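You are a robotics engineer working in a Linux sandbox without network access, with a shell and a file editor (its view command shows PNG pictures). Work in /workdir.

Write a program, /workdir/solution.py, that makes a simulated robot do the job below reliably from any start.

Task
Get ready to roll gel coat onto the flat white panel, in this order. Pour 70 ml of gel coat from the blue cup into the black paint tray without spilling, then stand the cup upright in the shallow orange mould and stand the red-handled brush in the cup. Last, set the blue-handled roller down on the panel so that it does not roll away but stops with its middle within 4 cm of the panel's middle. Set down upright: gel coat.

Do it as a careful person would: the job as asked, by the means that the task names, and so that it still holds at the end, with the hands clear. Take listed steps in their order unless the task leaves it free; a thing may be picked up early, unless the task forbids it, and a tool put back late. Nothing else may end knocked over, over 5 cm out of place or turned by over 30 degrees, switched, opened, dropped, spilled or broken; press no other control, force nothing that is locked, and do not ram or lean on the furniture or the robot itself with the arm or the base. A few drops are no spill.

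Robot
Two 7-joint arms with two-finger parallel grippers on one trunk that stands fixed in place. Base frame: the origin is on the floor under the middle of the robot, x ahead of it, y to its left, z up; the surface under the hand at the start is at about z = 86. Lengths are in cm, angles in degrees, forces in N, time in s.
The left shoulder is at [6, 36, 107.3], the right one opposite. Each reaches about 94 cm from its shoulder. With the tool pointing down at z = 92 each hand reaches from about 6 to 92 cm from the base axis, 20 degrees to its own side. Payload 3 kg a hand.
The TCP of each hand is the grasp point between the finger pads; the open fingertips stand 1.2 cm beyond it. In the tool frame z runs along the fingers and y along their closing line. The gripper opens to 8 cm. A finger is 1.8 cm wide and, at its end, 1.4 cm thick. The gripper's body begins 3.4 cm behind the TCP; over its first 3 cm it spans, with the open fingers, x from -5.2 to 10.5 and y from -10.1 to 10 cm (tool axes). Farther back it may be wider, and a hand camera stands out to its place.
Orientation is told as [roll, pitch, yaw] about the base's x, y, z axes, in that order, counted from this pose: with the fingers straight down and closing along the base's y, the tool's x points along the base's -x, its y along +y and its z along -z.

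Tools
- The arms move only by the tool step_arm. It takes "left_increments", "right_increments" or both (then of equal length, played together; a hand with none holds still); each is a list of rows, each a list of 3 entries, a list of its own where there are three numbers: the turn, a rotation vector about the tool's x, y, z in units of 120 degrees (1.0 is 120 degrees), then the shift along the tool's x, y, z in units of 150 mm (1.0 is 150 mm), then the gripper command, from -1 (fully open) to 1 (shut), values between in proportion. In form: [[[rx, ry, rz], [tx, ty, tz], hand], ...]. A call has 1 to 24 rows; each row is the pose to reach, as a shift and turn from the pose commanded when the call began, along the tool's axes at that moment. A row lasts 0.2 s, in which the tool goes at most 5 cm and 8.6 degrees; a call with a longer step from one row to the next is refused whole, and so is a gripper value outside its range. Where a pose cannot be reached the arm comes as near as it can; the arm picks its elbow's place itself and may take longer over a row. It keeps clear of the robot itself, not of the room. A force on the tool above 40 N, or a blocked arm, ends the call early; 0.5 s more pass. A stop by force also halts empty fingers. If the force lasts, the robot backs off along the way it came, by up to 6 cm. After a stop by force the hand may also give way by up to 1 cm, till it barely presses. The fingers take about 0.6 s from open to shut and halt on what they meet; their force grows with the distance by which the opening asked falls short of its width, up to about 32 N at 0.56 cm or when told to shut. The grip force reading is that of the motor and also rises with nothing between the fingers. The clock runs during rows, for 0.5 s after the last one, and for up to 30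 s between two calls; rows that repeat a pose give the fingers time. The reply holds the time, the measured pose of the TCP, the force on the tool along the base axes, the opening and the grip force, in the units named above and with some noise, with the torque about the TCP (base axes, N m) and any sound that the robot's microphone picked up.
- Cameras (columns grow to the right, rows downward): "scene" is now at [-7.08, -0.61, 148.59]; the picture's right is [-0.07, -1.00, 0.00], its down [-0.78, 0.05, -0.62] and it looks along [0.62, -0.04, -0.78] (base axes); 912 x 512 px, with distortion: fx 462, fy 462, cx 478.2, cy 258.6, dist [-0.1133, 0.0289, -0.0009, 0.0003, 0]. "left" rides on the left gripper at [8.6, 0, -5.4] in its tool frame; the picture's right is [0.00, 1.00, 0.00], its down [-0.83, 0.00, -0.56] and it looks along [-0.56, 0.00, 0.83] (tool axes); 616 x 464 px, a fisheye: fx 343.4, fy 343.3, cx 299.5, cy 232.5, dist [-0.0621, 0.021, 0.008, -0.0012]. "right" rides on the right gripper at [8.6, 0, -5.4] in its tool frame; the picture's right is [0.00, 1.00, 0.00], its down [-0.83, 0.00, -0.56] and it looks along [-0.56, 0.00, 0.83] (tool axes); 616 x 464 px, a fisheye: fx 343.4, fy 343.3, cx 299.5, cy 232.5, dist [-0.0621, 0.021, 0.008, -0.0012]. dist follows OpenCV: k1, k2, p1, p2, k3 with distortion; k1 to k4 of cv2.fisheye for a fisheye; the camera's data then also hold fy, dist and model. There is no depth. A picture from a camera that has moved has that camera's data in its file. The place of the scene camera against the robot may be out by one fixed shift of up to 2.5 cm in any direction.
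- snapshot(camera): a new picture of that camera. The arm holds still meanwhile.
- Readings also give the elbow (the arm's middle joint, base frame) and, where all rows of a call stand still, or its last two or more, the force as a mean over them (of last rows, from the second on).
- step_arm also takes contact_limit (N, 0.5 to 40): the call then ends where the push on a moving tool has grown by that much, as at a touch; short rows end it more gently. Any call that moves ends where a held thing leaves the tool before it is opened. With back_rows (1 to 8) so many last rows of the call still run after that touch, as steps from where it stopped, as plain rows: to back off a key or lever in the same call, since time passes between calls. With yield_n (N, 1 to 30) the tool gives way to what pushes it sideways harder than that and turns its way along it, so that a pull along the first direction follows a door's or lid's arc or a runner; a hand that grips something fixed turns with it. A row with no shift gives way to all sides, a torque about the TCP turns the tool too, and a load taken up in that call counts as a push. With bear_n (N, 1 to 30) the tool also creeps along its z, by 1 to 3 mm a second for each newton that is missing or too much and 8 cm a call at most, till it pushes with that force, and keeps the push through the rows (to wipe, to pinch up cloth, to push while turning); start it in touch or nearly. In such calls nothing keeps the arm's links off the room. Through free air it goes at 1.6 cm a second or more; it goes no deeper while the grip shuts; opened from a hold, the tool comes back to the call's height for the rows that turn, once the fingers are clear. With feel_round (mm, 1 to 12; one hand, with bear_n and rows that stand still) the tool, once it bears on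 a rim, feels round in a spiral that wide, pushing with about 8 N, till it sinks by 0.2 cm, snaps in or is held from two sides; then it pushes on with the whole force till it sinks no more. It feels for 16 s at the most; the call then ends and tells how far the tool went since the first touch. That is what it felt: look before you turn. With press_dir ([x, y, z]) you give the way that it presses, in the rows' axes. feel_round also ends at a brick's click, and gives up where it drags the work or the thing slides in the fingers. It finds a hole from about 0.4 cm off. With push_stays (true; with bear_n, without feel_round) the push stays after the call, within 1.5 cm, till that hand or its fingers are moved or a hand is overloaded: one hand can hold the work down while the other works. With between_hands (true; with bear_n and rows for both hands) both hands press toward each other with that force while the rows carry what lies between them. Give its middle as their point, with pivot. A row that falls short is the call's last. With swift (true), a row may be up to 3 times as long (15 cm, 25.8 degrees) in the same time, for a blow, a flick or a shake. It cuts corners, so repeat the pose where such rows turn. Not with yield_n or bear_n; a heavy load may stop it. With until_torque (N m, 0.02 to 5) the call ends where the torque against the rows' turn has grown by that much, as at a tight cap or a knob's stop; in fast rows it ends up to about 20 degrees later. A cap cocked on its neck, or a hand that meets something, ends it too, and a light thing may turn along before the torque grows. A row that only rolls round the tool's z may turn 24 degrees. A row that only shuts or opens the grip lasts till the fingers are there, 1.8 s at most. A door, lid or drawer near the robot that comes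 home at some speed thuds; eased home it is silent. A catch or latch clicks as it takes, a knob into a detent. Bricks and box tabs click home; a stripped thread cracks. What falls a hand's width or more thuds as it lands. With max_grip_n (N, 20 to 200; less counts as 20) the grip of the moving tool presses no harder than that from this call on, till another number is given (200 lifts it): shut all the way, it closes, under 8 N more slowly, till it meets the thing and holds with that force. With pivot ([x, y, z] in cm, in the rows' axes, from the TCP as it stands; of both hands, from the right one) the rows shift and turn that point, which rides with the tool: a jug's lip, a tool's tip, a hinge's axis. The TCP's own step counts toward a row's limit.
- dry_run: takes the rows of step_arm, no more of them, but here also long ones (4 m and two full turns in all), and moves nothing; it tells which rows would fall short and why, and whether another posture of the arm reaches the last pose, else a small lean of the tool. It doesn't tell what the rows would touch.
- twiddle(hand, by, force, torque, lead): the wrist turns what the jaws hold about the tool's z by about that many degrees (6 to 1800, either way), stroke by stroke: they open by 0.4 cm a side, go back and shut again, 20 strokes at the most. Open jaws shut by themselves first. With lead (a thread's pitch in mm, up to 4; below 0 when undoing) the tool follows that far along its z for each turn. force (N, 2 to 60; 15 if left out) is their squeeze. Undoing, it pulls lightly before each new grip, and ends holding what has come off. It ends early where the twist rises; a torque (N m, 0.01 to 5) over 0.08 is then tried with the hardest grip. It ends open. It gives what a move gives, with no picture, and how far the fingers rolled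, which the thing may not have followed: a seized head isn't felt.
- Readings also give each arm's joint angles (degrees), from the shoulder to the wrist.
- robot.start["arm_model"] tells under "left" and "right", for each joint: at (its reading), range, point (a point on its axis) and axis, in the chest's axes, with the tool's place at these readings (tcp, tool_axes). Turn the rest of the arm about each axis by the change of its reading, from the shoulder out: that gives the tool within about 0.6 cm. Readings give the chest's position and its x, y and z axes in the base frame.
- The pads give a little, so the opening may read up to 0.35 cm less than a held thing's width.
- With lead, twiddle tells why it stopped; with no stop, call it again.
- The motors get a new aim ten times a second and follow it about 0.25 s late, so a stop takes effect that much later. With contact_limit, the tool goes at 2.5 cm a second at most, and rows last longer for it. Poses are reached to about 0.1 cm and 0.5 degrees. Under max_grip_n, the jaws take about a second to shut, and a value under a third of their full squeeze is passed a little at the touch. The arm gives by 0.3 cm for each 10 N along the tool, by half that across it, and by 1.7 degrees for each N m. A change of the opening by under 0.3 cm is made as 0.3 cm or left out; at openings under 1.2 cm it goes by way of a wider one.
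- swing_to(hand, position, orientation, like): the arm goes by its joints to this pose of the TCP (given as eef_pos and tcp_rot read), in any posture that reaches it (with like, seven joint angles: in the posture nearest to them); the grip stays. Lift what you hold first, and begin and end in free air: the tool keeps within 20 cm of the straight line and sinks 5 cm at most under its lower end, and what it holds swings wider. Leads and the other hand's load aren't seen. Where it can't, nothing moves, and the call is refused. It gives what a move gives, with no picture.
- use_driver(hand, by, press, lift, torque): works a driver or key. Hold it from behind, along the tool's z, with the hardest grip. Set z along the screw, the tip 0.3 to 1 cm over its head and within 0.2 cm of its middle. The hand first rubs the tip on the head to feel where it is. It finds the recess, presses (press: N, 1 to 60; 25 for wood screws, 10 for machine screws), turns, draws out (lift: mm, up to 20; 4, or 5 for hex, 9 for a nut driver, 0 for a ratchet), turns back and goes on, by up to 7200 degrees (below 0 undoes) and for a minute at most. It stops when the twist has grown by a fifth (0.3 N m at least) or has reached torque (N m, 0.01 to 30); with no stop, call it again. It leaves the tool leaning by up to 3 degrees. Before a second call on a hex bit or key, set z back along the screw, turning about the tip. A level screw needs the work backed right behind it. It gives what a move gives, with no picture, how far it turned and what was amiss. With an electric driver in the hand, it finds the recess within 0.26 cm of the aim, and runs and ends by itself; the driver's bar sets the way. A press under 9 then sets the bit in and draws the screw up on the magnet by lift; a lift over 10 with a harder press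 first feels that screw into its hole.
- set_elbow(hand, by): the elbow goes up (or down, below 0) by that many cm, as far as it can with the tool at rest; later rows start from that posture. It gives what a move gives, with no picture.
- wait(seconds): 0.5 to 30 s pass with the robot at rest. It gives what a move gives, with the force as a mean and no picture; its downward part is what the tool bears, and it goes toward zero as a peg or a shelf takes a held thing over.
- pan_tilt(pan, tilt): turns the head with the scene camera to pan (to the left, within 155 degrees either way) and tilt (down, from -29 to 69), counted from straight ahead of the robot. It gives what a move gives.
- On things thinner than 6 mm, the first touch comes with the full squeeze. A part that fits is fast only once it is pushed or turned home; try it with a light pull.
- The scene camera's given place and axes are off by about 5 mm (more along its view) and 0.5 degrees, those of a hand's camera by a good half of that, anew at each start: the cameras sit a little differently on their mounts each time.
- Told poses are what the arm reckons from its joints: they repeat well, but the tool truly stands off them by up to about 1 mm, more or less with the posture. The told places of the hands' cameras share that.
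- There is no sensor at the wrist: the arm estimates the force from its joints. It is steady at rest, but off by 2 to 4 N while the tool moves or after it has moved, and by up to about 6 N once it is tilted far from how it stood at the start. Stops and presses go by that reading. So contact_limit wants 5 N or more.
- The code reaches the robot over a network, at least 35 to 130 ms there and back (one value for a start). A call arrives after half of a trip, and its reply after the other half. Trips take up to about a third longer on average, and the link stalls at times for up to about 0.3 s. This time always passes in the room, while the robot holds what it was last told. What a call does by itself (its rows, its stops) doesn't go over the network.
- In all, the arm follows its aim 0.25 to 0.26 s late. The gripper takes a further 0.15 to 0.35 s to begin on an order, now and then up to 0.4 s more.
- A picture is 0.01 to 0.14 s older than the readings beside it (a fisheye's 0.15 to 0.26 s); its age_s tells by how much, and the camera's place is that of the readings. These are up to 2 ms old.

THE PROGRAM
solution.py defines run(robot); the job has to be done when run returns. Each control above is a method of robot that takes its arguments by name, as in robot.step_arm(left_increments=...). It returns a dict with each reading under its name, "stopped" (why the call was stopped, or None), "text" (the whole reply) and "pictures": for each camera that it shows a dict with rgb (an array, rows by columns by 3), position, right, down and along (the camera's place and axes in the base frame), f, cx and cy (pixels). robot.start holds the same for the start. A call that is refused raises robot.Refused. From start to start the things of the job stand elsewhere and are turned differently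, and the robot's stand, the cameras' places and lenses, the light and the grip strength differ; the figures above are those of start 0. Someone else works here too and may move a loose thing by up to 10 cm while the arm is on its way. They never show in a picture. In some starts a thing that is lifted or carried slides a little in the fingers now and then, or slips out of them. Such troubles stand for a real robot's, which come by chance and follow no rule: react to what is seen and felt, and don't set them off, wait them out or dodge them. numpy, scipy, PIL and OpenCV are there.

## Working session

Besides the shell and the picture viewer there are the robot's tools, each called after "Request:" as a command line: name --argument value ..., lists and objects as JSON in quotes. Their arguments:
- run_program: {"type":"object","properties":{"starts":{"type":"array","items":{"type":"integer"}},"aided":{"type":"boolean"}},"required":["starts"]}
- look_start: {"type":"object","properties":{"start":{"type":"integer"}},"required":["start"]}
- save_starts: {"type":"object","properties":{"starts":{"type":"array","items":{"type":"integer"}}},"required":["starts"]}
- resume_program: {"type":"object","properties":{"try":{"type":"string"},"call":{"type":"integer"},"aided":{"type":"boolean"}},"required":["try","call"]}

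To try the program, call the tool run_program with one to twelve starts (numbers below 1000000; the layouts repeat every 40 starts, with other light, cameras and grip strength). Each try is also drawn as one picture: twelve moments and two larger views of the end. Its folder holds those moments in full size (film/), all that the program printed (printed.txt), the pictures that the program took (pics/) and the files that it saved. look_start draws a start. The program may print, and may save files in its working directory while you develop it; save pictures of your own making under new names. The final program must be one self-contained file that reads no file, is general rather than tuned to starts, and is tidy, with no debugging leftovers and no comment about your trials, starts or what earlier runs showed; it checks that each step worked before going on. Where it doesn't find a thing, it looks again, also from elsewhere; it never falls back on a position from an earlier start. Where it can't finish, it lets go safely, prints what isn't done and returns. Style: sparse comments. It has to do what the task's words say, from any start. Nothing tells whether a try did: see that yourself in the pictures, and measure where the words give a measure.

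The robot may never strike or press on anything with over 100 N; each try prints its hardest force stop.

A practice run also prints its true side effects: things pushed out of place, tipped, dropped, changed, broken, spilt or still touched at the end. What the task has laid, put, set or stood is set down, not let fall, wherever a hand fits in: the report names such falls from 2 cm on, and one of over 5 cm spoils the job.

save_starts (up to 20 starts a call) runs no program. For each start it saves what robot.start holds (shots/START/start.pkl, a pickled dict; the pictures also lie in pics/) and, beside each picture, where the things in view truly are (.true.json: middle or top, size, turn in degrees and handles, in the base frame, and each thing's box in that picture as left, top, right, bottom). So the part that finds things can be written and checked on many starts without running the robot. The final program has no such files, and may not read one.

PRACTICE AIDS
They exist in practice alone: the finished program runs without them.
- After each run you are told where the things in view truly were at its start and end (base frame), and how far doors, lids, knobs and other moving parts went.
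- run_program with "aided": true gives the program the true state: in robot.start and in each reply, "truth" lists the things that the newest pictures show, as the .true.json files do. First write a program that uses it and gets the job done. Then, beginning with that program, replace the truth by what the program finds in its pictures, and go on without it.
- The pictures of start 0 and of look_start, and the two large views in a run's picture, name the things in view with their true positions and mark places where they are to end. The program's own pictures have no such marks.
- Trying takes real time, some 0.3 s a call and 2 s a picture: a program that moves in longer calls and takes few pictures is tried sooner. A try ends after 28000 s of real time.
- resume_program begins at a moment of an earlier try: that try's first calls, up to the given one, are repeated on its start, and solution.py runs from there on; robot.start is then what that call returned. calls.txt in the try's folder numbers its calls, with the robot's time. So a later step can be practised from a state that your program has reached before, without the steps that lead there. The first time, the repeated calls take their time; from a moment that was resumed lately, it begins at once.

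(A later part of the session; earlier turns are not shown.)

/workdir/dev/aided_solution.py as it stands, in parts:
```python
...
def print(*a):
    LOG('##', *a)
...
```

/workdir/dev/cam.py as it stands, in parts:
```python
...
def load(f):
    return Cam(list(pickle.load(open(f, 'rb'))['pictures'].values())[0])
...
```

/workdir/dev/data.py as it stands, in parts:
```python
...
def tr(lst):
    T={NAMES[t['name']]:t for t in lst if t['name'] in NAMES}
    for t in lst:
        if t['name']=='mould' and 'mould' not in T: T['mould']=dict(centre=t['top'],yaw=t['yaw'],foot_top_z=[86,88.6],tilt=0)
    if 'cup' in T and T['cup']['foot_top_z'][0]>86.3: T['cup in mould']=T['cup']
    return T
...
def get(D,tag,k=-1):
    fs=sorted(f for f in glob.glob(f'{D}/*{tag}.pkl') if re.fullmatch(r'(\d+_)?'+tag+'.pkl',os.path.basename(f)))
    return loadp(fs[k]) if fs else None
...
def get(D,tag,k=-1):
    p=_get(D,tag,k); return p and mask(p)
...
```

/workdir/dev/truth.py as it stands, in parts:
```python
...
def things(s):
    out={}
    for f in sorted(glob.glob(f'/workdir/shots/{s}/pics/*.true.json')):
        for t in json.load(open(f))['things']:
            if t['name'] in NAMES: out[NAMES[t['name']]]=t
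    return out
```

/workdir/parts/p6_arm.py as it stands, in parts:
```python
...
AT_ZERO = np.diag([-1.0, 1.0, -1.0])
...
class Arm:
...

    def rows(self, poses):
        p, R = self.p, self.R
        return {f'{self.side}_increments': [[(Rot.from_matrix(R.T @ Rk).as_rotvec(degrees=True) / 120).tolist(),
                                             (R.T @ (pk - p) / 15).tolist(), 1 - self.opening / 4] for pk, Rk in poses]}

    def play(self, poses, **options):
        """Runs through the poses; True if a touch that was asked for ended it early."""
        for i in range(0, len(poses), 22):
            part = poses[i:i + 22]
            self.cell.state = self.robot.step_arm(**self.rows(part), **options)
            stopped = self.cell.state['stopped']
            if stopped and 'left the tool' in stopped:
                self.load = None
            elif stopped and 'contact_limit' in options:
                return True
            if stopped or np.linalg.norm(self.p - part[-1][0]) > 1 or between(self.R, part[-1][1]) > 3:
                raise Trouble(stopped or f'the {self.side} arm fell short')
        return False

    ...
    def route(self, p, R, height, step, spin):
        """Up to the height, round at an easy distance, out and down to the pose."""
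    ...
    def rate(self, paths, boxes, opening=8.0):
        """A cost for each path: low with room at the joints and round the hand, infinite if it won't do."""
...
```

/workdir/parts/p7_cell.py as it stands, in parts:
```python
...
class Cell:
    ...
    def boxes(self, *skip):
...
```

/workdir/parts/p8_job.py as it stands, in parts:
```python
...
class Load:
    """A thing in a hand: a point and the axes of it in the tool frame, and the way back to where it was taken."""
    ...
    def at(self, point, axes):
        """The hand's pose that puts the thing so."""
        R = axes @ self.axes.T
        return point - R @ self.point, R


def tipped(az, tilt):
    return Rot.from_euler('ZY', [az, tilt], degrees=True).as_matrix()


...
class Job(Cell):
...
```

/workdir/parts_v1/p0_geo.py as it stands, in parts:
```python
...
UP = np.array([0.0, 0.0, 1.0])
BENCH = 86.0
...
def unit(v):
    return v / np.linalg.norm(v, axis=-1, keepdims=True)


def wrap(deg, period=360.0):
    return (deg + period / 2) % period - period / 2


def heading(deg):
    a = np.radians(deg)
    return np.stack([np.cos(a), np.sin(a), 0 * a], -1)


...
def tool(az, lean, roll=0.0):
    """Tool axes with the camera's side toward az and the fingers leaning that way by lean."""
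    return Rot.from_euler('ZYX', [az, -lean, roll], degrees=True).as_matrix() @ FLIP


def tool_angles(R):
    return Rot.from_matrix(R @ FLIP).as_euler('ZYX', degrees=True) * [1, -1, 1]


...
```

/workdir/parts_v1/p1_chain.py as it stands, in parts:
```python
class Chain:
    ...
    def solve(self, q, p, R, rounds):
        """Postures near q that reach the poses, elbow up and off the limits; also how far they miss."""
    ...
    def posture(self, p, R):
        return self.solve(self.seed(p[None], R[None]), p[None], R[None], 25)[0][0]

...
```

```bash
cd /workdir; awk '/#145\] stand_cup/,/#298\] stand_brush/' runs/013_start0/log.txt | grep -v -E 'search|snap|go left|view|park' | sed -E "s/\{'centre': //; s/'yaw'://; s/'tilt'://" | cut -c1-200
```

```text
[ 276.3 #145] stand_cup ===== None (1.9s)
[ 280.0 #149] spot cup in mould [59.63 35.05 86.6   0.  ] [59.6, 35.1, 91.6],  164.0,  0} (0.1s)
[ 283.9 #153] spot brush [ 34.01  32.56  86.   268.36] [34.0, 32.5, 86.8],  -91.0,  0} (0.3s)
[ 296.6 #159]    step_arm l 6 play<set_jaws<pick<stand_brush [ 32.    67.97 125.97] [-50 -26  -1 117   0  89 -21] F [2.  1.  1.2] w 4.79 
[ 302.0 #161]    step_arm l 22 play<go<pick<stand_brush [ 37.76  36.42 108.  ] [-34 -36  12 152  40  85  51] F [ 1.9  0.7 -0.3] w 4.79 
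[ 303.2 #162]    step_arm l 3 play<go<pick<stand_brush [ 33.95  36.36 101.66] [-35 -38  12 162  41  80  45] F [ 1.7 -0.1 -0.4] w 4.79 
[ 304.4 #164] follow brush True [ 33.99  32.54  86.   268.54] [34.0, 32.5, 86.8],  -91.0,  0} (0.2s)
[ 306.8 #165]    step_arm l 6 play<move<pick<stand_brush [34.2  36.29 90.66] [-33 -19  15 167  49  59  33] F [ 1.4 -0.3  0.3] w 4.79 
[ 307.9 #167] follow brush True [ 33.96  32.35  86.   268.63] [34.0, 32.5, 86.8],  -91.0,  0} (0.1s)
[ 309.2 #168]    step_arm l 1 play<move<pick<stand_brush [34.03 36.11 90.41] [-32 -20  15 168  50  58  32] F [ 2.1 -0.5  0.1] w 4.79 
[ 311.0 #169]    step_arm l 6 play<move<pick<stand_brush [34.03 36.27 87.6 ] [-32 -13  16 168  52  53  29] F [ 1.6 -0.7 -0.2] w 4.79 
[ 313.3 #170]    step_arm l 6 play<set_jaws<pick<stand_brush [34.03 36.24 87.62] [-32 -13  16 168  52  53  29] F [ 1.3  0.  -1.4] w 2.24 
[ 315.5 #171]    step_arm l 8 play<move<pick<stand_brush [34.03 36.12 94.66] [-34 -28  15 167  46  67  38] F [ 2.2  0.5 -2.5] w 2.24 
[ 315.5 #171] pick ===== True (0.8s)
[ 316.8 #172]    step_arm l 4 play<move<stand_brush [ 34.05  36.2  100.5 ] [-34 -37  12 164  42  77  44] F [ 1.2  1.4 -1.4] w 0.0 stopped in row 4 (left hand): the held thing left the tool; the comman
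[ 316.8 #172] !! stand_brush Trouble stopped in row 4 (left hand): the held thing left the tool; the commanded pose is now the measured one
[ 319.9 #174]    step_arm l 4 play<move<rise<put_back [ 34.03  36.18 105.94] [-34 -42  10 159  39  86  49] F [ 0.9  0.9 -1.1] w 0.0 
[ 322.4 #175]    step_arm l 6 play<set_jaws<put_back [ 34.03  36.18 105.96] [-34 -42  10 159  39  86  49] F [ 0.5  0.4 -0.9] w 7.95 
[ 322.4 #175] put_back ===== None (0.0s)
[ 332.3 #180]    step_arm r 1 play<move<rise<put_back [ 32.   -68.02 126.  ] [-50 -25  -1 117   0  89 -21] F [-1.  -0.6 -1.4] w 8.01 
[ 334.2 #181]    step_arm r 6 play<set_jaws<put_back [ 32.   -68.02 126.  ] [-50 -25  -1 117   0  89 -21] F [-0.8 -0.8 -1.4] w 8.01 
[ 334.2 #181] put_back ===== None (0.0s)
[ 341.9 #186] spot cup in mould [59.64 35.06 86.6   0.  ] [59.6, 35.1, 91.6],  164.0,  0} (0.1s)
[ 345.8 #190] spot brush [ 34.44  33.15  86.   268.04] [34.5, 33.1, 86.8],  -92.0,  0} (0.3s)
[ 357.3 #195]    step_arm l 6 play<set_jaws<pick<stand_brush [ 31.94  67.94 126.  ] [-52 -26   0 117   0  89 -21] F [ 3.2 -0.4  0.9] w 4.76 
[ 362.6 #197]    step_arm l 22 play<go<pick<stand_brush [ 38.13  37.08 107.96] [-36 -34  12 151  40  86  50] F [ 1.7  1.4 -0.6] w 4.76 
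[ 363.8 #198]    step_arm l 3 play<go<pick<stand_brush [ 34.55  36.96 101.72] [-37 -36  13 161  41  80  44] F [ 2.   1.  -0.6] w 4.76 
[ 364.9 #200] follow brush True [ 34.47  33.11  86.   268.02] [34.5, 33.1, 86.8],  -92.0,  0} (0.2s)
[ 367.2 #201]    step_arm l 6 play<move<pick<stand_brush [34.62 36.99 90.67] [-35 -18  16 166  48  60  32] F [0.4 1.5 1.2] w 4.76 
[ 368.4 #203] follow brush True [ 34.4   32.92  86.   267.89] [34.5, 33.1, 86.8],  -92.0,  0} (0.2s)
[ 369.7 #204]    step_arm l 1 play<move<pick<stand_brush [34.57 36.69 90.38] [-34 -18  16 166  49  59  32] F [0.8 1.3 0.2] w 4.76 
[ 371.5 #205]    step_arm l 6 play<move<pick<stand_brush [34.54 36.72 87.58] [-34 -12  17 166  51  54  29] F [ 2.2 -0.4 -0.9] w 4.76 
[ 373.8 #206]    step_arm l 6 play<set_jaws<pick<stand_brush [34.54 36.73 87.61] [-34 -12  17 166  51  54  29] F [1.6 1.2 0.6] w 2.24 
[ 376.2 #207]    step_arm l 8 play<move<pick<stand_brush [34.51 36.69 94.6 ] [-36 -26  16 166  46  67  37] F [ 1.5 -0.6 -1.8] w 2.24 
[ 376.2 #207] pick ===== True (0.8s)
[ 377.6 #208]    step_arm l 4 play<move<stand_brush [ 34.51  36.69 101.71] [-36 -37  13 162  41  79  44] F [1.6 0.6 0. ] w 0.0 stopped in row 4 (left hand): the held thing left the tool; the commanded
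[ 377.6 #208] !! stand_brush Trouble stopped in row 4 (left hand): the held thing left the tool; the commanded pose is now the measured one
[ 380.5 #210]    step_arm l 3 play<move<rise<put_back [ 34.54  36.69 105.98] [-36 -40  11 158  39  86  48] F [ 2.3  0.9 -0.7] w 0.0 
[ 383.2 #211]    step_arm l 6 play<set_jaws<put_back [ 34.52  36.69 106.04] [-36 -40  11 158  39  86  48] F [ 1.   0.2 -0.4] w 7.95 
[ 383.2 #211] put_back ===== None (0.0s)
[ 392.3 #216]    step_arm r 1 play<move<rise<put_back [ 32.02 -67.99 126.  ] [-50 -26  -1 117  -1  89 -21] F [ 1.3 -0.3 -1.4] w 8.01 
[ 394.2 #217]    step_arm r 6 play<set_jaws<put_back [ 32.02 -67.99 126.  ] [-50 -26  -1 117  -1  89 -21] F [ 1.2 -0.4 -1.4] w 8.01 
[ 394.2 #217] put_back ===== None (0.0s)
[ 401.7 #222] spot cup in mould [59.64 35.05 86.6   0.  ] [59.6, 35.1, 91.6],  164.0,  0} (0.1s)
[ 405.7 #226] spot brush [ 35.65  33.21  86.   271.2 ] [35.7, 33.1, 86.8],  -89.0,  0} (0.2s)
[ 416.2 #231]    step_arm l 6 play<set_jaws<pick<stand_brush [ 32.03  68.   126.01] [-52 -25   1 117   0  89 -22] F [1.  0.6 1.7] w 4.76 
[ 421.4 #233]    step_arm l 22 play<go<pick<stand_brush [ 39.01  37.13 107.86] [-36 -38  16 152  38  80  55] F [ 1.4  0.4 -0.4] w 4.76 
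[ 422.7 #234]    step_arm l 3 play<go<pick<stand_brush [ 35.52  37.07 101.75] [-35 -39  16 162  39  74  51] F [1.1 1.3 0.7] w 4.76 
[ 423.8 #236] follow brush True [ 35.66  33.17  86.   271.17] [35.7, 33.1, 86.8],  -89.0,  0} (0.2s)
[ 426.2 #237]    step_arm l 6 play<move<pick<stand_brush [35.57 37.   90.71] [-34 -21  21 167  48  53  39] F [ 0.8 -0.3 -0.4] w 4.76 
[ 427.3 #239] !! follow Trouble the brush is no longer where it was
[ 427.3 #239] !! pick Trouble the brush is no longer where it was
[ 427.3 #239] !! stand_brush Trouble the brush is no longer where it was
[ 432.1 #241]    step_arm l 11 play<move<rise<put_back [ 35.54  36.91 105.99] [-36 -43  15 158  38  81  53] F [ 1.2  0.5 -1.9] w 4.76 
[ 434.4 #242]    step_arm l 6 play<set_jaws<put_back [ 35.59  36.9  105.96] [-36 -43  15 158  38  81  53] F [ 1.4  0.9 -0.8] w 7.95 
[ 434.4 #242] put_back ===== None (0.0s)
[ 443.3 #247]    step_arm r 1 play<move<rise<put_back [ 32.01 -67.99 126.01] [-49 -26  -1 117  -1  89 -20] F [ 1.1 -0.1 -1.5] w 8.01 
[ 445.2 #248]    step_arm r 6 play<set_jaws<put_back [ 32.01 -67.99 126.01] [-49 -26  -1 117  -1  89 -20] F [ 0.8  0.  -1.2] w 8.01 
[ 445.2 #248] put_back ===== None (0.0s)
[ 452.9 #253] spot cup in mould [59.63 35.07 86.6   0.  ] [59.6, 35.1, 91.6],  164.0,  0} (0.1s)
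[ 456.7 #257] spot brush [ 37.47  41.93  86.   266.77] [37.5, 41.8, 86.8],  -93.0,  0} (0.2s)
[ 466.9 #262]    step_arm l 6 play<set_jaws<pick<stand_brush [ 31.99  68.08 126.01] [-54 -25   3 117   1  89 -22] F [3.3 0.3 0.4] w 4.76 
[ 472.2 #264]    step_arm l 22 play<go<pick<stand_brush [ 37.67  45.76 101.64] [-44 -28  15 153  29  71  42] F [0.7 0.7 1.6] w 4.76 
[ 473.3 #266] follow brush True [ 37.44  41.78  86.   266.85] [37.5, 41.8, 86.8],  -93.0,  0} (0.2s)
[ 475.6 #267]    step_arm l 6 play<move<pick<stand_brush [37.63 45.48 90.54] [-42 -13  17 159  34  51  36] F [0.7 1.5 1.3] w 4.76 
[ 476.8 #269] follow brush True [ 37.42  41.72  86.   266.86] [37.5, 41.8, 86.8],  -93.0,  0} (0.1s)
[ 478.0 #270]    step_arm l 1 play<move<pick<stand_brush [37.63 45.5  90.33] [-42 -12  17 159  33  51  36] F [1.4 1.7 0.5] w 4.76 
[ 479.9 #271]    step_arm l 6 play<move<pick<stand_brush [37.68 45.52 87.56] [-41  -7  17 159  35  46  33] F [1.3 0.9 0.4] w 4.76 
[ 482.1 #272]    step_arm l 6 play<set_jaws<pick<stand_brush [37.68 45.52 87.58] [-41  -7  17 160  35  45  33] F [1.2 0.9 0.5] w 2.27 
[ 484.4 #273]    step_arm l 8 play<move<pick<stand_brush [37.6  45.52 94.6 ] [-44 -20  18 158  32  59  38] F [ 2.4  1.4 -3. ] w 2.27 
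[ 484.4 #273] pick ===== True (0.7s)
[ 485.8 #274]    step_arm l 4 play<move<stand_brush [ 37.66  45.52 101.67] [-44 -28  15 153  29  72  42] F [ 2.1  0.5 -1.5] w 2.27 
[ 491.1 #276]    step_arm l 22 play<go<stand_brush [ 54.89  46.83 114.41] [-36 -10  22 118   5  73  29] F [ 1.2  0.6 -1.1] w 2.27 
[ 496.1 #277]    step_arm l 22 play<go<stand_brush [ 55.95  39.09 114.54] [ -2 -23  -7 142  48  39 -80] F [ 1.5  0.8 -0.8] w 2.27 
[ 499.2 #278]    step_arm l 12 play<go<stand_brush [ 59.35  35.56 114.46] [   7   -3  -25  123   65   81 -119] F [ 0.5  1.4 -1.4] w 2.27 
[ 500.3 #280] held_brush [ 0.12 -0.26 -0.06] pitch 2.394284206063765 mid [ 59.7   34.73 110.59] dir [ 0.02 -0.04 -1.  ] [59.6, 34.6, 110.6],  -71.0,  93} (0.1s)
[ 502.6 #282]    step_arm l 5 play<move<stand_brush [ 59.3   35.8  112.36] [   7   -2  -25  123   63   79 -120] F [1.4 1.9 0.1] w 2.27 
[ 503.8 #284] held_brush [-0.   -0.04 -0.  ] pitch 0.5700955883238101 mid [ 59.56  35.09 108.5 ] dir [-0.01  0.01 -1.  ] [59.5, 35.0, 108.6],  -123.0,  90} (0.1s)
[ 506.2 #286]    step_arm l 5 play<move<stand_brush [ 59.42  35.79 110.17] [   7    0  -25  124   65   78 -123] F [ 1.9  0.2 -1.4] w 2.27 
[ 509.6 #287]    step_arm l 14 play<move<lower<stand_brush [ 59.38  35.75 103.44] [   6    6  -24  127   69   77 -131] F [ 0.5  0.8 -0.2] w 2.27 
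[ 513.8 #288]    step_arm l 22 play<move<lower<stand_brush [ 59.38  35.83 101.88] [   6    8  -24  127   70   76 -133] F [ 1.2  0.6 -0.3] w 2.27 stopped in row 18 (left hand): the force on the tool ch
[ 516.2 #289]    step_arm l 6 play<set_jaws<release<stand_brush [ 59.36  35.82 101.83] [   6    8  -24  127   70   76 -133] F [-0.1  0.3 -0.2] w 8.01 
[ 518.5 #290]    step_arm l 8 play<move<release<stand_brush [ 57.67  42.64 103.86] [   1    8  -28  124   64   83 -133] F [-1.2  0.2  0.1] w 8.01 
[ 522.1 #293]    step_arm l 4 play<move<stand_brush [ 57.7   42.64 119.78] [   0   -4  -27  116   59   90 -115] F [ 0.5 -0.8 -0.2] w 8.01 
[ 531.2 #298] brush_in_cup True (0.0s)
[ 531.2 #298] stand_brush ===== None (3.6s)
```

```bash
cd /workdir; f(){ grep -v -E 'snap|view|park' | sed -E "s/\{'centre': //; s/'yaw'://; s/'tilt'://" | cut -c1-$1; }; awk '/#190\] stand_brush/,/#218\] !! lay/' runs/013_start3/log.txt | f 330; awk '/#190\] camera_m/,/#213\] !! lay/' runs/013_start14/log.txt | f 330
```

```text
[ 338.2 #190] stand_brush ===== None (5.7s)
[ 343.0 #192] go right k 53 cost 0.62 best 0.62 n 128 / 133 tool [-132.6   27.1    0. ] (0.1s)
[ 344.1 #194] search roller [(0.92, 51.8, -59.4, 171.4), (0.54, 55.6, -60.0, 171.9), (0.52, 47.9, -58.9, 171.6)] (0.0s)
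[ 344.1 #194] spot roller [ 51.76 -59.44  86.   171.45] [44.5, -58.9, 87.2],  172.0,  0} (0.1s)
[ 349.1 #196] go right k 85 cost 1.35 best 1.35 n 121 / 133 tool [153.1  -5.3   0.2] (0.0s)
[ 350.1 #198] note_cartons 50 [(np.float64(57.76146051027629), np.float64(-69.43609874370173)), (np.float64(53.76146051027629), np.float64(-71.43609874370173))] (0.0s)
[ 358.3 #201] go right k 53 cost 0.92 best 0.92 n 89 / 133 tool [-94.9  27.2  -0.2] (0.1s)
[ 359.4 #203] search panel [(1.0, 75.1, -23.5, 67.5), (0.49, 81.9, -26.3, 67.5), (0.49, 76.3, -26.8, 157.8)] (0.1s)
[ 359.4 #203] spot panel [ 75.08 -23.5   86.    67.49] [75.0, -23.5, 86.6],  67.0,  0} (0.2s)
[ 362.4 #204]    step_arm r 6 play<set_jaws<pick<lay_roller [ 75.3  -18.65 109.33] [  6  46  30  51 -44 102 -58] F [1.2 0.7 0.3] w 4.8 
[ 367.4 #206]    step_arm r 22 play<go<pick<lay_roller [ 56.97 -63.6  107.91] [-37   5   9 111  -1  64 -19] F [0.5 3.3 1.1] w 4.8 
[ 369.0 #207]    step_arm r 5 play<go<pick<lay_roller [ 48.11 -58.98 101.25] [-42  -8  13 136   2  51 -22] F [-0.3  3.5  0.7] w 4.8 
[ 369.0 #207] go right k 3 cost 3.92 best 3.92 n 27 / 48 tool [171.5  -0.2   0.2] (0.1s)
[ 370.1 #209] search roller [(0.89, 51.6, -59.4, 171.4), (0.5, 47.6, -58.8, 171.6), (0.49, 56.6, -60.1, 171.6)] (0.1s)
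[ 370.1 #209] follow roller True [ 51.59 -59.37  86.   171.46] [44.5, -58.9, 87.2],  172.0,  0} (0.1s)
[ 372.1 #210]    step_arm r 6 play<move<pick<lay_roller [ 48.04 -58.76  90.39] [-41   4  12 142  -2  34 -18] F [-2.   2.   0.1] w 4.8 
[ 373.2 #212] search roller [(0.86, 51.9, -59.4, 171.1), (0.43, 60.3, -60.4, 175.2), (0.39, 45.7, -58.5, 171.1)] (0.1s)
[ 373.2 #212] follow roller True [ 51.87 -59.41  86.   171.08] [44.5, -58.9, 87.2],  172.0,  0} (0.1s)
[ 374.2 #213]    step_arm r 1 play<move<pick<lay_roller [ 48.34 -58.84  90.04] [-41   5  12 141  -1  34 -18] F [-2.3  1.7 -0.8] w 4.8 
[ 376.0 #214]    step_arm r 6 play<move<pick<lay_roller [ 48.22 -58.9   87.34] [-40   9  12 141  -4  30 -16] F [-1.5  2.8  1.1] w 4.8 
[ 378.4 #215]    step_arm r 6 play<set_jaws<pick<lay_roller [ 48.24 -58.89  87.35] [-40   9  12 141  -4  30 -17] F [-1.5  2.7  1.1] w 2.32 
[ 380.5 #216]    step_arm r 8 play<move<pick<lay_roller [ 48.33 -58.89  94.35] [-40   0  12 140   0  41 -20] F [-0.9  1.5 -2.9] w 2.32 
[ 380.5 #216] pick ===== True (0.6s)
[ 382.3 #217]    step_arm r 6 play<move<lay_roller [ 48.31 -58.82 103.35] [-39  -9  11 134   2  55 -22] F [-1.7  1.1 -1.2] w 2.32 
[ 382.3 #218] dry_run short ['reaches', 'go', 'lay_roller'] right hand would fall short: row 15, 16, 17, 18, 19 (row 15: joint 2, 7 at its end (1 is at the shoulder); short by 0.2 cm and 25.0 degrees; another posture of the arm reaches the last pose)
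[ 382.3 #218] !! go Trouble the right arm has no way there
[ 382.3 #218] !! lay_roller Trouble the right arm has no way there
[ 368.4 #190] camera_mount [ 0.13  0.1   0.74 -0.07 -0.03 -0.32] (1.8s)
[ 372.2 #192] go right k 53 cost 0.65 best 0.65 n 128 / 133 tool [-105.    26.9    0. ] (0.0s)
[ 373.4 #194] search roller [(0.96, 54.8, -35.1, 22.0), (0.51, 59.0, -19.3, 1.4), (0.36, 51.8, -17.3, 92.1)] (0.1s)
[ 373.4 #194] spot roller [ 54.77 -35.07  86.   202.01] [48.0, -37.7, 87.3],  -159.0,  99} (0.1s)
[ 373.4 #194] note_cartons 7 [(np.float64(66.77162247498839), np.float64(-59.07447021235287)), (np.float64(68.77162247498839), np.float64(-59.07447021235287))] (0.0s)
[ 378.5 #196] go right k 25 cost 1.51 best 1.51 n 31 / 133 tool [-23.6  26.7   0.3] (0.0s)
[ 379.6 #198] search panel [(1.0, 83.9, -4.3, 160.7), (0.48, 82.2, -1.2, 71.0), (0.45, 87.1, -2.9, 70.6)] (0.1s)
[ 379.6 #198] spot panel [ 83.86  -4.28  86.   160.69] [83.9, -4.3, 86.6],  161.0,  0} (0.1s)
[ 382.4 #199]    step_arm r 6 play<set_jaws<pick<lay_roller [ 79.87  -2.94 109.59] [  10   46   33   58  -48   70 -113] F [-0.3 -2.7 -1. ] w 4.79 
[ 387.7 #201]    step_arm r 22 play<go<pick<lay_roller [ 63.53 -28.25 108.61] [-16   9  28 106 -13  72 -51] F [-0.7  1.1 -1.1] w 4.79 
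[ 391.1 #202]    step_arm r 14 play<go<pick<lay_roller [ 51.35 -36.42 101.32] [-25 -13  24 141   7  51 -28] F [ 2.2 -1.3 -1.2] w 4.79 
[ 391.1 #202] go right k 3 cost 5.24 best 5.24 n 9 / 48 tool [-157.8    0.1   -0.1] (0.1s)
[ 392.2 #204] search roller [(0.94, 55.9, -34.7, 201.9), (0.59, 52.0, -36.2, 201.2), (0.55, 59.8, -33.1, 201.8)] (0.0s)
[ 392.2 #204] follow roller True [ 55.51 -34.81  86.   201.71] [48.0, -37.7, 87.3],  -159.0,  99} (0.0s)
[ 394.4 #205]    step_arm r 6 play<move<pick<lay_roller [ 52.23 -36.04  90.3 ] [-25   2  24 144  -2  34 -20] F [ 0.5  0.4 -0.8] w 4.79 
[ 395.5 #207] search roller [(0.89, 57.7, -34.0, 201.2), (0.71, 64.3, -31.3, 202.4), (0.7, 52.9, -35.8, 200.6)] (0.0s)
[ 395.5 #207] follow roller True [ 55.43 -34.85  86.   201.24] [48.0, -37.7, 87.3],  -159.0,  99} (0.1s)
[ 396.7 #208]    step_arm r 1 play<move<pick<lay_roller [ 52.1  -36.24  90.04] [-25   3  24 145  -2  33 -20] F [-0.1  0.4 -2.4] w 4.79 
[ 398.5 #209]    step_arm r 6 play<move<pick<lay_roller [ 52.02 -36.16  87.36] [-24   7  23 145  -6  29 -18] F [-0.1  0.  -1.8] w 4.79 
[ 400.8 #210]    step_arm r 6 play<set_jaws<pick<lay_roller [ 52.03 -36.17  87.35] [-24   7  23 145  -6  29 -18] F [ 0.3 -0.3 -1.8] w 2.32 
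[ 403.1 #211]    step_arm r 8 play<move<pick<lay_roller [ 52.06 -36.18  94.32] [-24  -4  24 144   2  39 -23] F [ 1.1 -1.1 -4.1] w 2.32 
[ 403.1 #211] pick ===== True (0.5s)
[ 405.0 #212]    step_arm r 6 play<move<lay_roller [ 52.05 -36.12 103.33] [-26 -14  25 138   7  54 -27] F [ 0.4 -1.6 -2.2] w 2.32 
[ 405.0 #213] dry_run short ['reaches', 'go', 'lay_roller'] right hand would fall short: row 11, 12, 13, 14, 15 (row 11: joint 2, 7 at its end (1 is at the shoulder); short by 0.1 cm and 11.0 degrees; another posture of the arm reaches the last pose)
[ 405.0 #213] !! go Trouble the right arm has no way there
[ 405.0 #213] !! lay_roller Trouble the right arm has no way there
```

```bash
cd /workdir; cat dev/t_ik.py | head -50; cat > dev/t_r1.py <<'EOF'
exec(open('/workdir/dev/data.py').read())
class FR:
    class Refused(Exception): pass
def mk(s,state):
    r=FR(); r.start=pickle.load(open(f'/workdir/shots/{s}/start.pkl','rb')); j=Job(r); j.state=dict(r.start); j.state.update(state); return j
if __name__=='__main__':
  for s,q,p,az,panel,roller in ((3,[-39,-9,11,134,2,55,-22],[48.31,-58.82,103.35],171.1,[75.08,-23.5,86,67.49],[51.87,-59.41,86,171.08]),(14,[-26,-14,25,138,7,54,-27],[52.05,-36.12,103.33],201.2,[83.86,-4.28,86,160.69],[55.43,-34.85,86,201.24])):
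    j=mk(s,{'right_eef_pos':p,'right_joint angles':q,'right_tcp_rot':Rot.from_matrix(tool(az,0)@AT_ZERO).as_euler('xyz',degrees=True)})
    arm=j.arms[1]; print(arm.chain.lo,arm.chain.hi,arm.chain.sense)
    j.things['panel']=panel=np.array(panel); roller=np.array(roller)
    arm.load=Load(arm,'roller',roller[:3]+UP+16*UP,tipped(roller[3],0),None)
    yaws = panel[3] + 90 + np.array([35, -35, 145, -145])
    rests = [arm.load.at(panel[:3] - 9 * heading(yaw) + 2.2 * UP, tipped(yaw, 0)) for yaw in yaws]
    paths = [[(p + 11 * UP, R), (p, R)] for p, R in rests]
    c=arm.rate(paths, j.boxes('roller', 'panel'), 4.8); print(wrap(yaws),c)
    for k in range(4):
        print(rests[k][0],arm.chain.posture(*paths[k][0]),arm.chain.posture(*paths[k][1]))
    k=c.argmin(); qq=np.array([q],float)
    for P,R in arm.route(*paths[k][0],BENCH+21,3,5)[::3]:
        qq,off=arm.chain.solve(qq,P[None],R[None],10); print(P,tool_angles(R),qq[0].round(),off)
EOF
python dev/t_r1.py
```

```text
import pickle,time
exec(open('parts/p0_geo.py').read()+open('parts/p1_chain.py').read())
np.set_printoptions(suppress=True,linewidth=200)
s=pickle.load(open('shots/0/start.pkl','rb'))
C=Chain(s,'left')
for xy in ((27,30),(22,33),(31,13),(33,27),(38,32),(51,48)):
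  print(xy)
  for lam in (0,20,35):
    A=np.arange(-180,180,15.)
    p=np.tile([*xy,87.3],(len(A),1))-3*heading(A); R=np.array([tool(a,lam) for a in A])
    M=[];Q=[];E=[]
    for j5 in (0,70,-70,140,-140):
      for sg in (1,-1):
        q=C.seed(p,R); q[:,4]=j5; q[:,5]=15; q[:,3]=140; q[:,6]=wrap(q[:,6]+sg*j5+45)-45
        q,m=C.solve(q,p+14*UP,R,30); m1=C.margin(q); q,m2=C.solve(q,p,R,12); el=C.forward(q)[2][:,3,2]
        M.append(np.where((np.maximum(m,m2)>.15)|(el<115),-1,np.minimum(m1,C.margin(q)))); Q.append(q)
    M=np.array(M); b=M.argmax(0)
    print('%2d'%lam,' '.join('   x' if c<0 else '%4d'%c for c in M.max(0)))
    print('j5',' '.join('%4d'%Q[k][i,4] for i,k in enumerate(b)))
    print('j6',' '.join('%4d'%Q[k][i,5] for i,k in enumerate(b)))
    print('j3',' '.join('%4d'%Q[k][i,2] for i,k in enumerate(b)))
[-164.  -99. -164.    6. -164.  -33. -209.] [164.  99. 164. 174. 164. 179. 119.] -1.0
[-167.51  122.49  -57.51   12.49] [2.36  inf 0.89 1.43]
[ 80.34 -22.3   88.55] [10.41 43.5  -0.   64.9  -0.   71.6  -2.09] [10.41 49.71 -0.   70.48 -0.   59.8  -2.09]
[ 78.   -28.03  88.55] [ 6.29 35.75 -0.   77.94 -0.   66.31 63.79] [ 6.29 42.96 -0.   82.5  -0.   54.55 63.79]
[ 72.16 -18.97  88.55] [  14.4    27.46   -0.     91.36   -0.     61.18 -108.1 ] [  14.4    35.6    -0.     95.35   -0.     49.05 -108.1 ]
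[ 69.82 -24.7   88.55] [  10.02   21.25   -0.    100.99   -0.     57.75 -182.49] [  10.02   30.11   -0.    104.76   -0.01   45.13 -182.49]
[ 48.31 -58.82 105.17] [171.1  -0.    0. ] [-35. -10.   6. 133.   1.  57. -20.] [0.]
[ 52.67 -61.18 107.  ] [171.1  -0.    0. ] [-32.  -3.   3. 122.   0.  61. -20.] [0.]
[ 57.78 -62.11 107.  ] [175.97  -0.     0.  ] [-29.   6.   2. 112.  -0.  63. -23.] [0.]
[ 59.76 -57.73 107.  ] [-169.43   -0.      0.  ] [-25.   6.   3. 112.  -0.  63. -32.] [0.]
[ 61.38 -53.2  107.  ] [-154.83   -0.      0.  ] [-20.   6.   3. 112.  -0.  63. -42.] [0.]
[ 62.62 -48.55 107.  ] [-140.23   -0.      0.  ] [-16.   6.   3. 112.  -0.  63. -52.] [0.]
[ 63.47 -43.81 107.  ] [-125.63   -0.      0.  ] [-11.   6.   3. 112.  -0.  63. -62.] [0.]
[ 63.92 -39.02 107.  ] [-111.03   -0.      0.  ] [ -6.   6.   3. 112.  -0.  63. -72.] [0.]
[ 63.97 -34.21 107.  ] [-96.43  -0.     0.  ] [ -1.   6.   3. 112.  -0.  63. -82.] [0.]
[ 63.63 -29.42 107.  ] [-81.83  -0.     0.  ] [  3.   6.   3. 112.  -0.  63. -91.] [0.]
[ 62.89 -24.66 107.  ] [-67.22  -0.     0.  ] [   8.    6.    3.  112.   -0.   63. -101.] [0.]
[ 64.67 -20.89 107.  ] [-57.49  -0.     0.  ] [  12.   10.    3.  106.   -1.   64. -108.] [0.]
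[ 72.16 -18.97 107.  ] [-57.49  -0.     0.  ] [  13.   24.    1.   85.   -1.   71. -108.] [0.]
[ 72.16 -18.97  99.55] [-57.49  -0.     0.  ] [  14.   27.    1.   91.   -0.   61. -108.] [0.]
[-164.  -99. -164.    6. -164.  -33. -209.] [164.  99. 164. 174. 164. 179. 119.] -1.0
[ -74.31 -144.31   35.69  105.69] [ inf  inf 1.97  inf]
[82.36  0.9  88.53] [ 25.8   58.55   0.01  40.    -0.01  80.56 -79.86] [ 25.8   66.76   0.01  40.    -0.01  72.55 -79.86]
[88.21 -1.1  88.53] [ 23.01  59.14   0.01  40.    -0.01  79.27 -12.64] [ 23.01  66.9    0.01  40.    -0.01  71.73 -12.64]
[79.51 -7.46 88.53] [  16.32   56.56   11.35   42.72   -9.56   81.38 -191.58] [  14.73   60.09   12.44   52.82  -11.61   68.1  -190.28]
[85.36 -9.46 88.53] [18.5  58.39  0.01 40.   -0.01 80.89 92.84] [18.5  66.72  0.01 40.   -0.01 72.75 92.84]
[ 52.05 -36.12 105.16] [-158.8   -0.     0. ] [-15. -14.  14. 137.   4.  57. -25.] [0.]
[ 58.03 -36.14 107.  ] [-158.8   -0.     0. ] [ -9.  -5.   8. 124.   1.  61. -22.] [0.]
[ 64.  -35.6 107. ] [-153.81   -0.      0.  ] [ -4.   6.   5. 112.  -1.  63. -25.] [0.]
[ 63.97 -33.93 107.  ] [-138.86   -0.      0.  ] [ -1.   6.   3. 112.  -0.  63. -39.] [0.]
[ 63.88 -32.27 107.  ] [-123.9   -0.     0. ] [  1.   6.   2. 112.  -0.  63. -52.] [0.]
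[ 63.75 -30.61 107.  ] [-108.94   -0.      0.  ] [  3.   6.   2. 112.  -0.  63. -66.] [0.]
[ 63.57 -28.96 107.  ] [-93.98  -0.     0.  ] [  5.   6.   2. 112.  -0.  63. -79.] [0.]
[ 63.35 -27.31 107.  ] [-79.03  -0.     0.  ] [  7.   6.   2. 112.  -0.  63. -92.] [0.]
[ 63.07 -25.67 107.  ] [-64.07  -0.     0.  ] [   9.    6.    2.  112.   -0.   63. -106.] [0.]
[ 62.75 -24.03 107.  ] [-49.11  -0.     0.  ] [  10.    6.    2.  112.   -0.   63. -119.] [0.]
[ 62.39 -22.41 107.  ] [-34.15  -0.     0.  ] [  12.    6.    2.  112.   -0.   63. -132.] [0.]
[ 61.98 -20.8  107.  ] [-19.19  -0.     0.  ] [  14.    6.    2.  112.   -0.   63. -145.] [0.]
[ 61.52 -19.2  107.  ] [-4.24 -0.    0.  ] [  15.    6.    2.  112.   -0.   63. -159.] [0.]
[ 61.01 -17.61 107.  ] [10.72 -0.    0.  ] [  17.    6.    2.  112.   -0.   63. -172.] [0.]
[ 60.46 -16.04 107.  ] [25.68 -0.    0.  ] [  18.    6.    2.  112.   -0.   63. -185.] [0.]
[ 62.5  -14.06 107.  ] [35.65 -0.    0.  ] [  16.   10.    5.  106.   -1.   64. -194.] [0.]
[ 69.79 -11.23 107.  ] [35.65 -0.    0.  ] [  14.   25.    9.   85.   -4.   71. -192.] [0.]
[ 77.08  -8.4  107.  ] [35.65 -0.    0.  ] [  16.   46.   11.   50.   -8.   84. -192.] [0.]
[79.51 -7.46 99.53] [35.65 -0.    0.  ] [  16.   57.   11.   43.  -10.   81. -192.] [0.]
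```

```bash
cd /workdir; python - <<'EOF'
import sys; sys.path.insert(0,'/workdir/dev'); from ed import sub
sub('p6_arm.py',("    def rows(self","    def play(self"),'''    def rows(self, poses):
        p, R, last, rows = self.p, self.R, np.zeros(3), []
        for place, axes in poses:
            short = Rot.from_matrix(R.T @ axes).as_rotvec(degrees=True)
            last = min(short, short - 360 * unit(short + 1e-9), key=lambda v: np.linalg.norm(v - last))
            rows.append([(last / 120).tolist(), (R.T @ (place - p) / 15).tolist(), 1 - self.opening / 4])
        return {f'{self.side}_increments': rows}

''')
EOF
python - <<'EOF'
exec(open('/workdir/dev/data.py').read())
for s in range(20):
    T=tr(json.load(open(f'/workdir/shots/{s}/pics/000_scene.true.json'))['things'])
    al=json.load(open(f'/workdir/shots/{s}/pics/000_scene.true.json'))['things']
    ex={t['name']:t.get('centre') for t in al}
    print('%2d'%s,' | '.join('%s %5.1f %5.1f %4d'%(n[:2],*T[n]['centre'][:2],T[n]['yaw']) if n in T else n+' ?' for n in ('cup','tray','mould','brush','roller','panel')),ex.get('fume fan vanes'),ex.get('left carton flap'))
EOF
```

```text
 0 cu  50.6  17.1  160 | tr  45.7  -4.9  173 | mo  59.4  35.1  177 | br  34.0  32.5  -91 | ro  57.5 -49.1  -26 | pa  76.3  -1.8  165 [98.4, -7.1, 112.5] None
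 1 cu  35.0  15.0  -90 | tr  40.0 -10.0  -90 | mo  55.8  29.8   80 | br  26.7  29.6 -159 | ro  37.0 -42.9   72 | pa  65.6  -7.0 -177 [88.5, -2.1, 112.5] None
 2 cu  32.7  20.8   79 | tr  43.1  -5.5   -1 | mo  64.5  27.4  177 | br  38.2  36.1 -133 | ro  53.1 -49.8 -106 | pa  75.1 -14.8  168 None None
 3 cu  45.0   5.0  -90 | tr  44.1 -18.1 -178 | mo  65.2  18.2 -105 | br  39.6  19.7  -44 | ro  44.5 -58.9  172 | pa  75.0 -23.5   67 None None
 4 cu  45.1  21.6  -91 | tr  37.2 -28.9 -179 | mo  61.5  25.0  -90 | br  30.7  12.7  -47 | ro  43.9 -56.5 -167 | pa  72.7 -13.6    6 [93.5, -12.1, 112.5] None
 5 cu  48.4  16.0  -62 | tr  50.0 -15.0  -90 | mo  58.2  40.3  176 | br  39.0  20.0  -90 | ro  52.1 -53.2   27 | pa  78.5 -23.8    1 None [69.1, -70.0, 99.0]
 6 cu  42.2   3.6   86 | tr  36.8 -19.9  173 | mo  53.9  25.3   -2 | br  31.1  17.8  -88 | ro  33.9 -47.9  -18 | pa  66.5 -23.6 -170 [93.5, -12.1, 112.5] [64.1, -75.0, 99.0]
 7 cu  59.0  17.4  105 | tr  57.6 -12.2    2 | mo  69.2  46.9  -89 | br  46.8  38.7  -58 | ro  46.0 -42.1  -92 | pa  87.0 -19.9 -178 None None
 8 cu  38.1  15.9   77 | tr  41.6  -8.5   96 | mo  56.5  35.0  -90 | br  27.1  32.8  142 | ro  36.7 -39.7  -24 | pa  67.4 -14.6  176 [88.5, -2.1, 112.5] None
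 9 cu  45.8   9.4   -5 | tr  31.7 -14.9    7 | mo  56.5  30.0  -90 | br  38.4  32.5  104 | ro  46.3 -47.7   21 | pa  61.1 -18.3  172 [88.4, -7.1, 112.5] None
10 cu  53.0   4.2  -65 | tr  50.0 -20.0  -90 | mo  66.5  25.0  -90 | br  41.8  27.8  174 | ro  38.0 -54.3   79 | pa  76.7 -28.0    7 None None
11 cu  53.0   9.0   69 | tr  43.7 -15.2    7 | mo  66.5  30.0  -90 | br  40.6  31.4  134 | ro  39.7 -47.7   43 | pa  78.3 -25.6  177 None None
12 cu  60.6  19.2  -59 | tr  41.9 -12.7 -179 | mo  57.5  41.1  -89 | br  36.8  31.8   98 | ro  63.3 -41.3  -93 | pa  73.6  -4.9    2 [93.5, -2.1, 112.5] None
13 cu  29.3  15.0   95 | tr  36.6  -9.4  176 | mo  61.5  35.0  -90 | br  37.9  38.1 -120 | ro  40.3 -36.3 -175 | pa  70.7 -10.4   85 None None
14 cu  58.9  23.6 -115 | tr  55.2  -7.0   91 | mo  76.5  35.0  -90 | br  50.7  47.5 -152 | ro  48.0 -37.7 -159 | pa  83.9  -4.3  161 None None
15 cu  60.7   4.2 -177 | tr  43.2 -18.9  -13 | mo  53.7  25.9   80 | br  35.1  21.1   87 | ro  61.1 -56.1   69 | pa  73.2 -30.4    0 [93.4, -12.1, 112.5] None
16 cu  53.3  20.2  -92 | tr  55.0  -5.0  -90 | mo  71.5  40.0  -90 | br  40.1  49.5  113 | ro  51.5 -38.2   83 | pa  82.0  -8.0    0 None None
17 cu  69.6   1.3 -146 | tr  43.8 -17.0    2 | mo  57.5  32.7  -74 | br  33.7  12.9   99 | ro  43.9 -56.3  -47 | pa  75.9 -21.4  -14 None None
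18 cu  58.2  27.1   92 | tr  59.1   2.3  178 | mo  68.8  47.0  174 | br  45.3  45.5  -83 | ro  48.5 -39.0    5 | pa  86.7  -7.0   -9 None None
19 cu  43.1   8.4  -42 | tr  38.9 -17.6  173 | mo  62.0  17.6   85 | br  32.9  27.0  -82 | ro  39.0 -51.8   81 | pa  69.2 -23.2 -179 [93.4, -12.1, 112.5] None
```

```bash
cd /workdir; python - <<'EOF'
import json,collections
pos=collections.defaultdict(dict)
import glob
for s in range(20):
    for f in glob.glob(f'/workdir/shots/{s}/pics/*.true.json'):
        for t in json.load(open(f))['things']:
            if 'centre' in t: pos[s].setdefault(t['name'],t)
for s in range(20): print(s,{k:v['centre'][:2] for k,v in pos[s].items() if k in ('resin jug','fume fan vanes','left carton flap','front carton flap','vice jaw','wax sponge','black cable','mixing cup')})
seen={}
for s in range(20):
    for k,v in pos[s].items(): seen.setdefault(k,(s,v['centre'],v.get('size'),v.get('yaw'),v.get('foot_top_z')))
for k,v in seen.items(): print(k,v)
EOF
```

```text
0 {'fume fan vanes': [98.4, -7.1], 'mixing cup': [84.5, 39.0], 'resin jug': [83.3, 53.0]}
1 {'fume fan vanes': [88.5, -2.1], 'wax sponge': [85.0, -21.5], 'black cable': [75.5, -39.9]}
2 {'mixing cup': [84.5, 39.0]}
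3 {'mixing cup': [86.5, 24.0]}
4 {'fume fan vanes': [93.5, -12.1], 'mixing cup': [81.5, 24.0], 'wax sponge': [90.0, -31.5], 'black cable': [80.5, -49.9]}
5 {'black cable': [85.5, -44.9], 'mixing cup': [86.5, 29.0], 'left carton flap': [69.1, -70.0]}
6 {'mixing cup': [81.5, 24.0], 'fume fan vanes': [93.5, -12.1], 'black cable': [80.5, -49.9], 'left carton flap': [64.1, -75.0]}
7 {}
8 {'fume fan vanes': [88.5, -2.1], 'mixing cup': [76.5, 34.0], 'wax sponge': [85.0, -21.5], 'black cable': [75.5, -39.9]}
9 {'mixing cup': [74.5, 39.0], 'resin jug': [73.3, 53.0], 'fume fan vanes': [88.4, -7.1], 'black cable': [75.5, -44.9]}
10 {}
11 {'mixing cup': [84.5, 39.0], 'resin jug': [83.3, 53.0]}
12 {'fume fan vanes': [93.5, -2.1], 'mixing cup': [81.5, 34.0]}
13 {'mixing cup': [81.5, 34.0]}
14 {}
15 {'fume fan vanes': [93.4, -12.1]}
16 {}
17 {'mixing cup': [86.5, 24.0]}
18 {}
19 {'mixing cup': [81.5, 24.0], 'fume fan vanes': [93.4, -12.1], 'resin jug': [78.3, 48.0]}
gel coat cup (0, [50.6, 17.1, 91.0], [7.4, 7.2, 10.0], 160.0, [86.0, 96.0])
paint tray (0, [45.7, -4.9, 89.2], [34.0, 28.0, 6.5], 173.0, [86.0, 92.5])
laminating brush (0, [34.0, 32.5, 86.8], [22.0, 5.1, 1.7], -91.0, [86.0, 87.7])
resin roller (0, [57.5, -49.1, 87.2], [25.5, 11.6, 2.4], -26.0, [86.0, 88.5])
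fibreglass panel (0, [76.3, -1.8, 86.6], [15.0, 20.0, 1.2], 165.0, [86.0, 87.2])
hatch mould (0, [59.4, 35.1, 87.3], [27.6, 21.6, 2.6], 177.0, [86.0, 88.6])
fume fan vanes (0, [98.4, -7.1, 112.5], None, None, None)
mixing cup (0, [84.5, 39.0, 91.0], [7.4, 7.2, 10.0], -90.0, [86.0, 96.0])
resin jug (0, [83.3, 53.0, 93.2], [17.3, 12.0, 14.5], 100.0, [86.0, 100.5])
roller drum (1, [41.2, -31.4, 87.2], None, None, None)
fume fan speed dial (1, [85.7, -1.3, 90.7], None, None, None)
wax sponge (1, [85.0, -21.5, 87.3], None, None, None)
fume fan (1, [92.5, -3.1, 105.9], [26.8, 22.0, 39.9], -105.0, [86.0, 125.9])
black cable (1, [75.5, -39.9, 86.4], None, None, None)
left carton flap (5, [69.1, -70.0, 99.0], None, None, None)
catalyst pump (6, [102.4, 25.0, 113.1], None, None, None)
wax tin (6, [90.5, 4.0, 87.5], [9.0, 9.0, 3.0], -90.0, [86.0, 89.0])
resin scale tare button (9, [82.4, 46.5, 87.9], None, None, None)
pump collar (9, [101.3, 30.0, 105.5], [3.9, 3.9, 12.4], -90.0, [99.3, 111.7])
```

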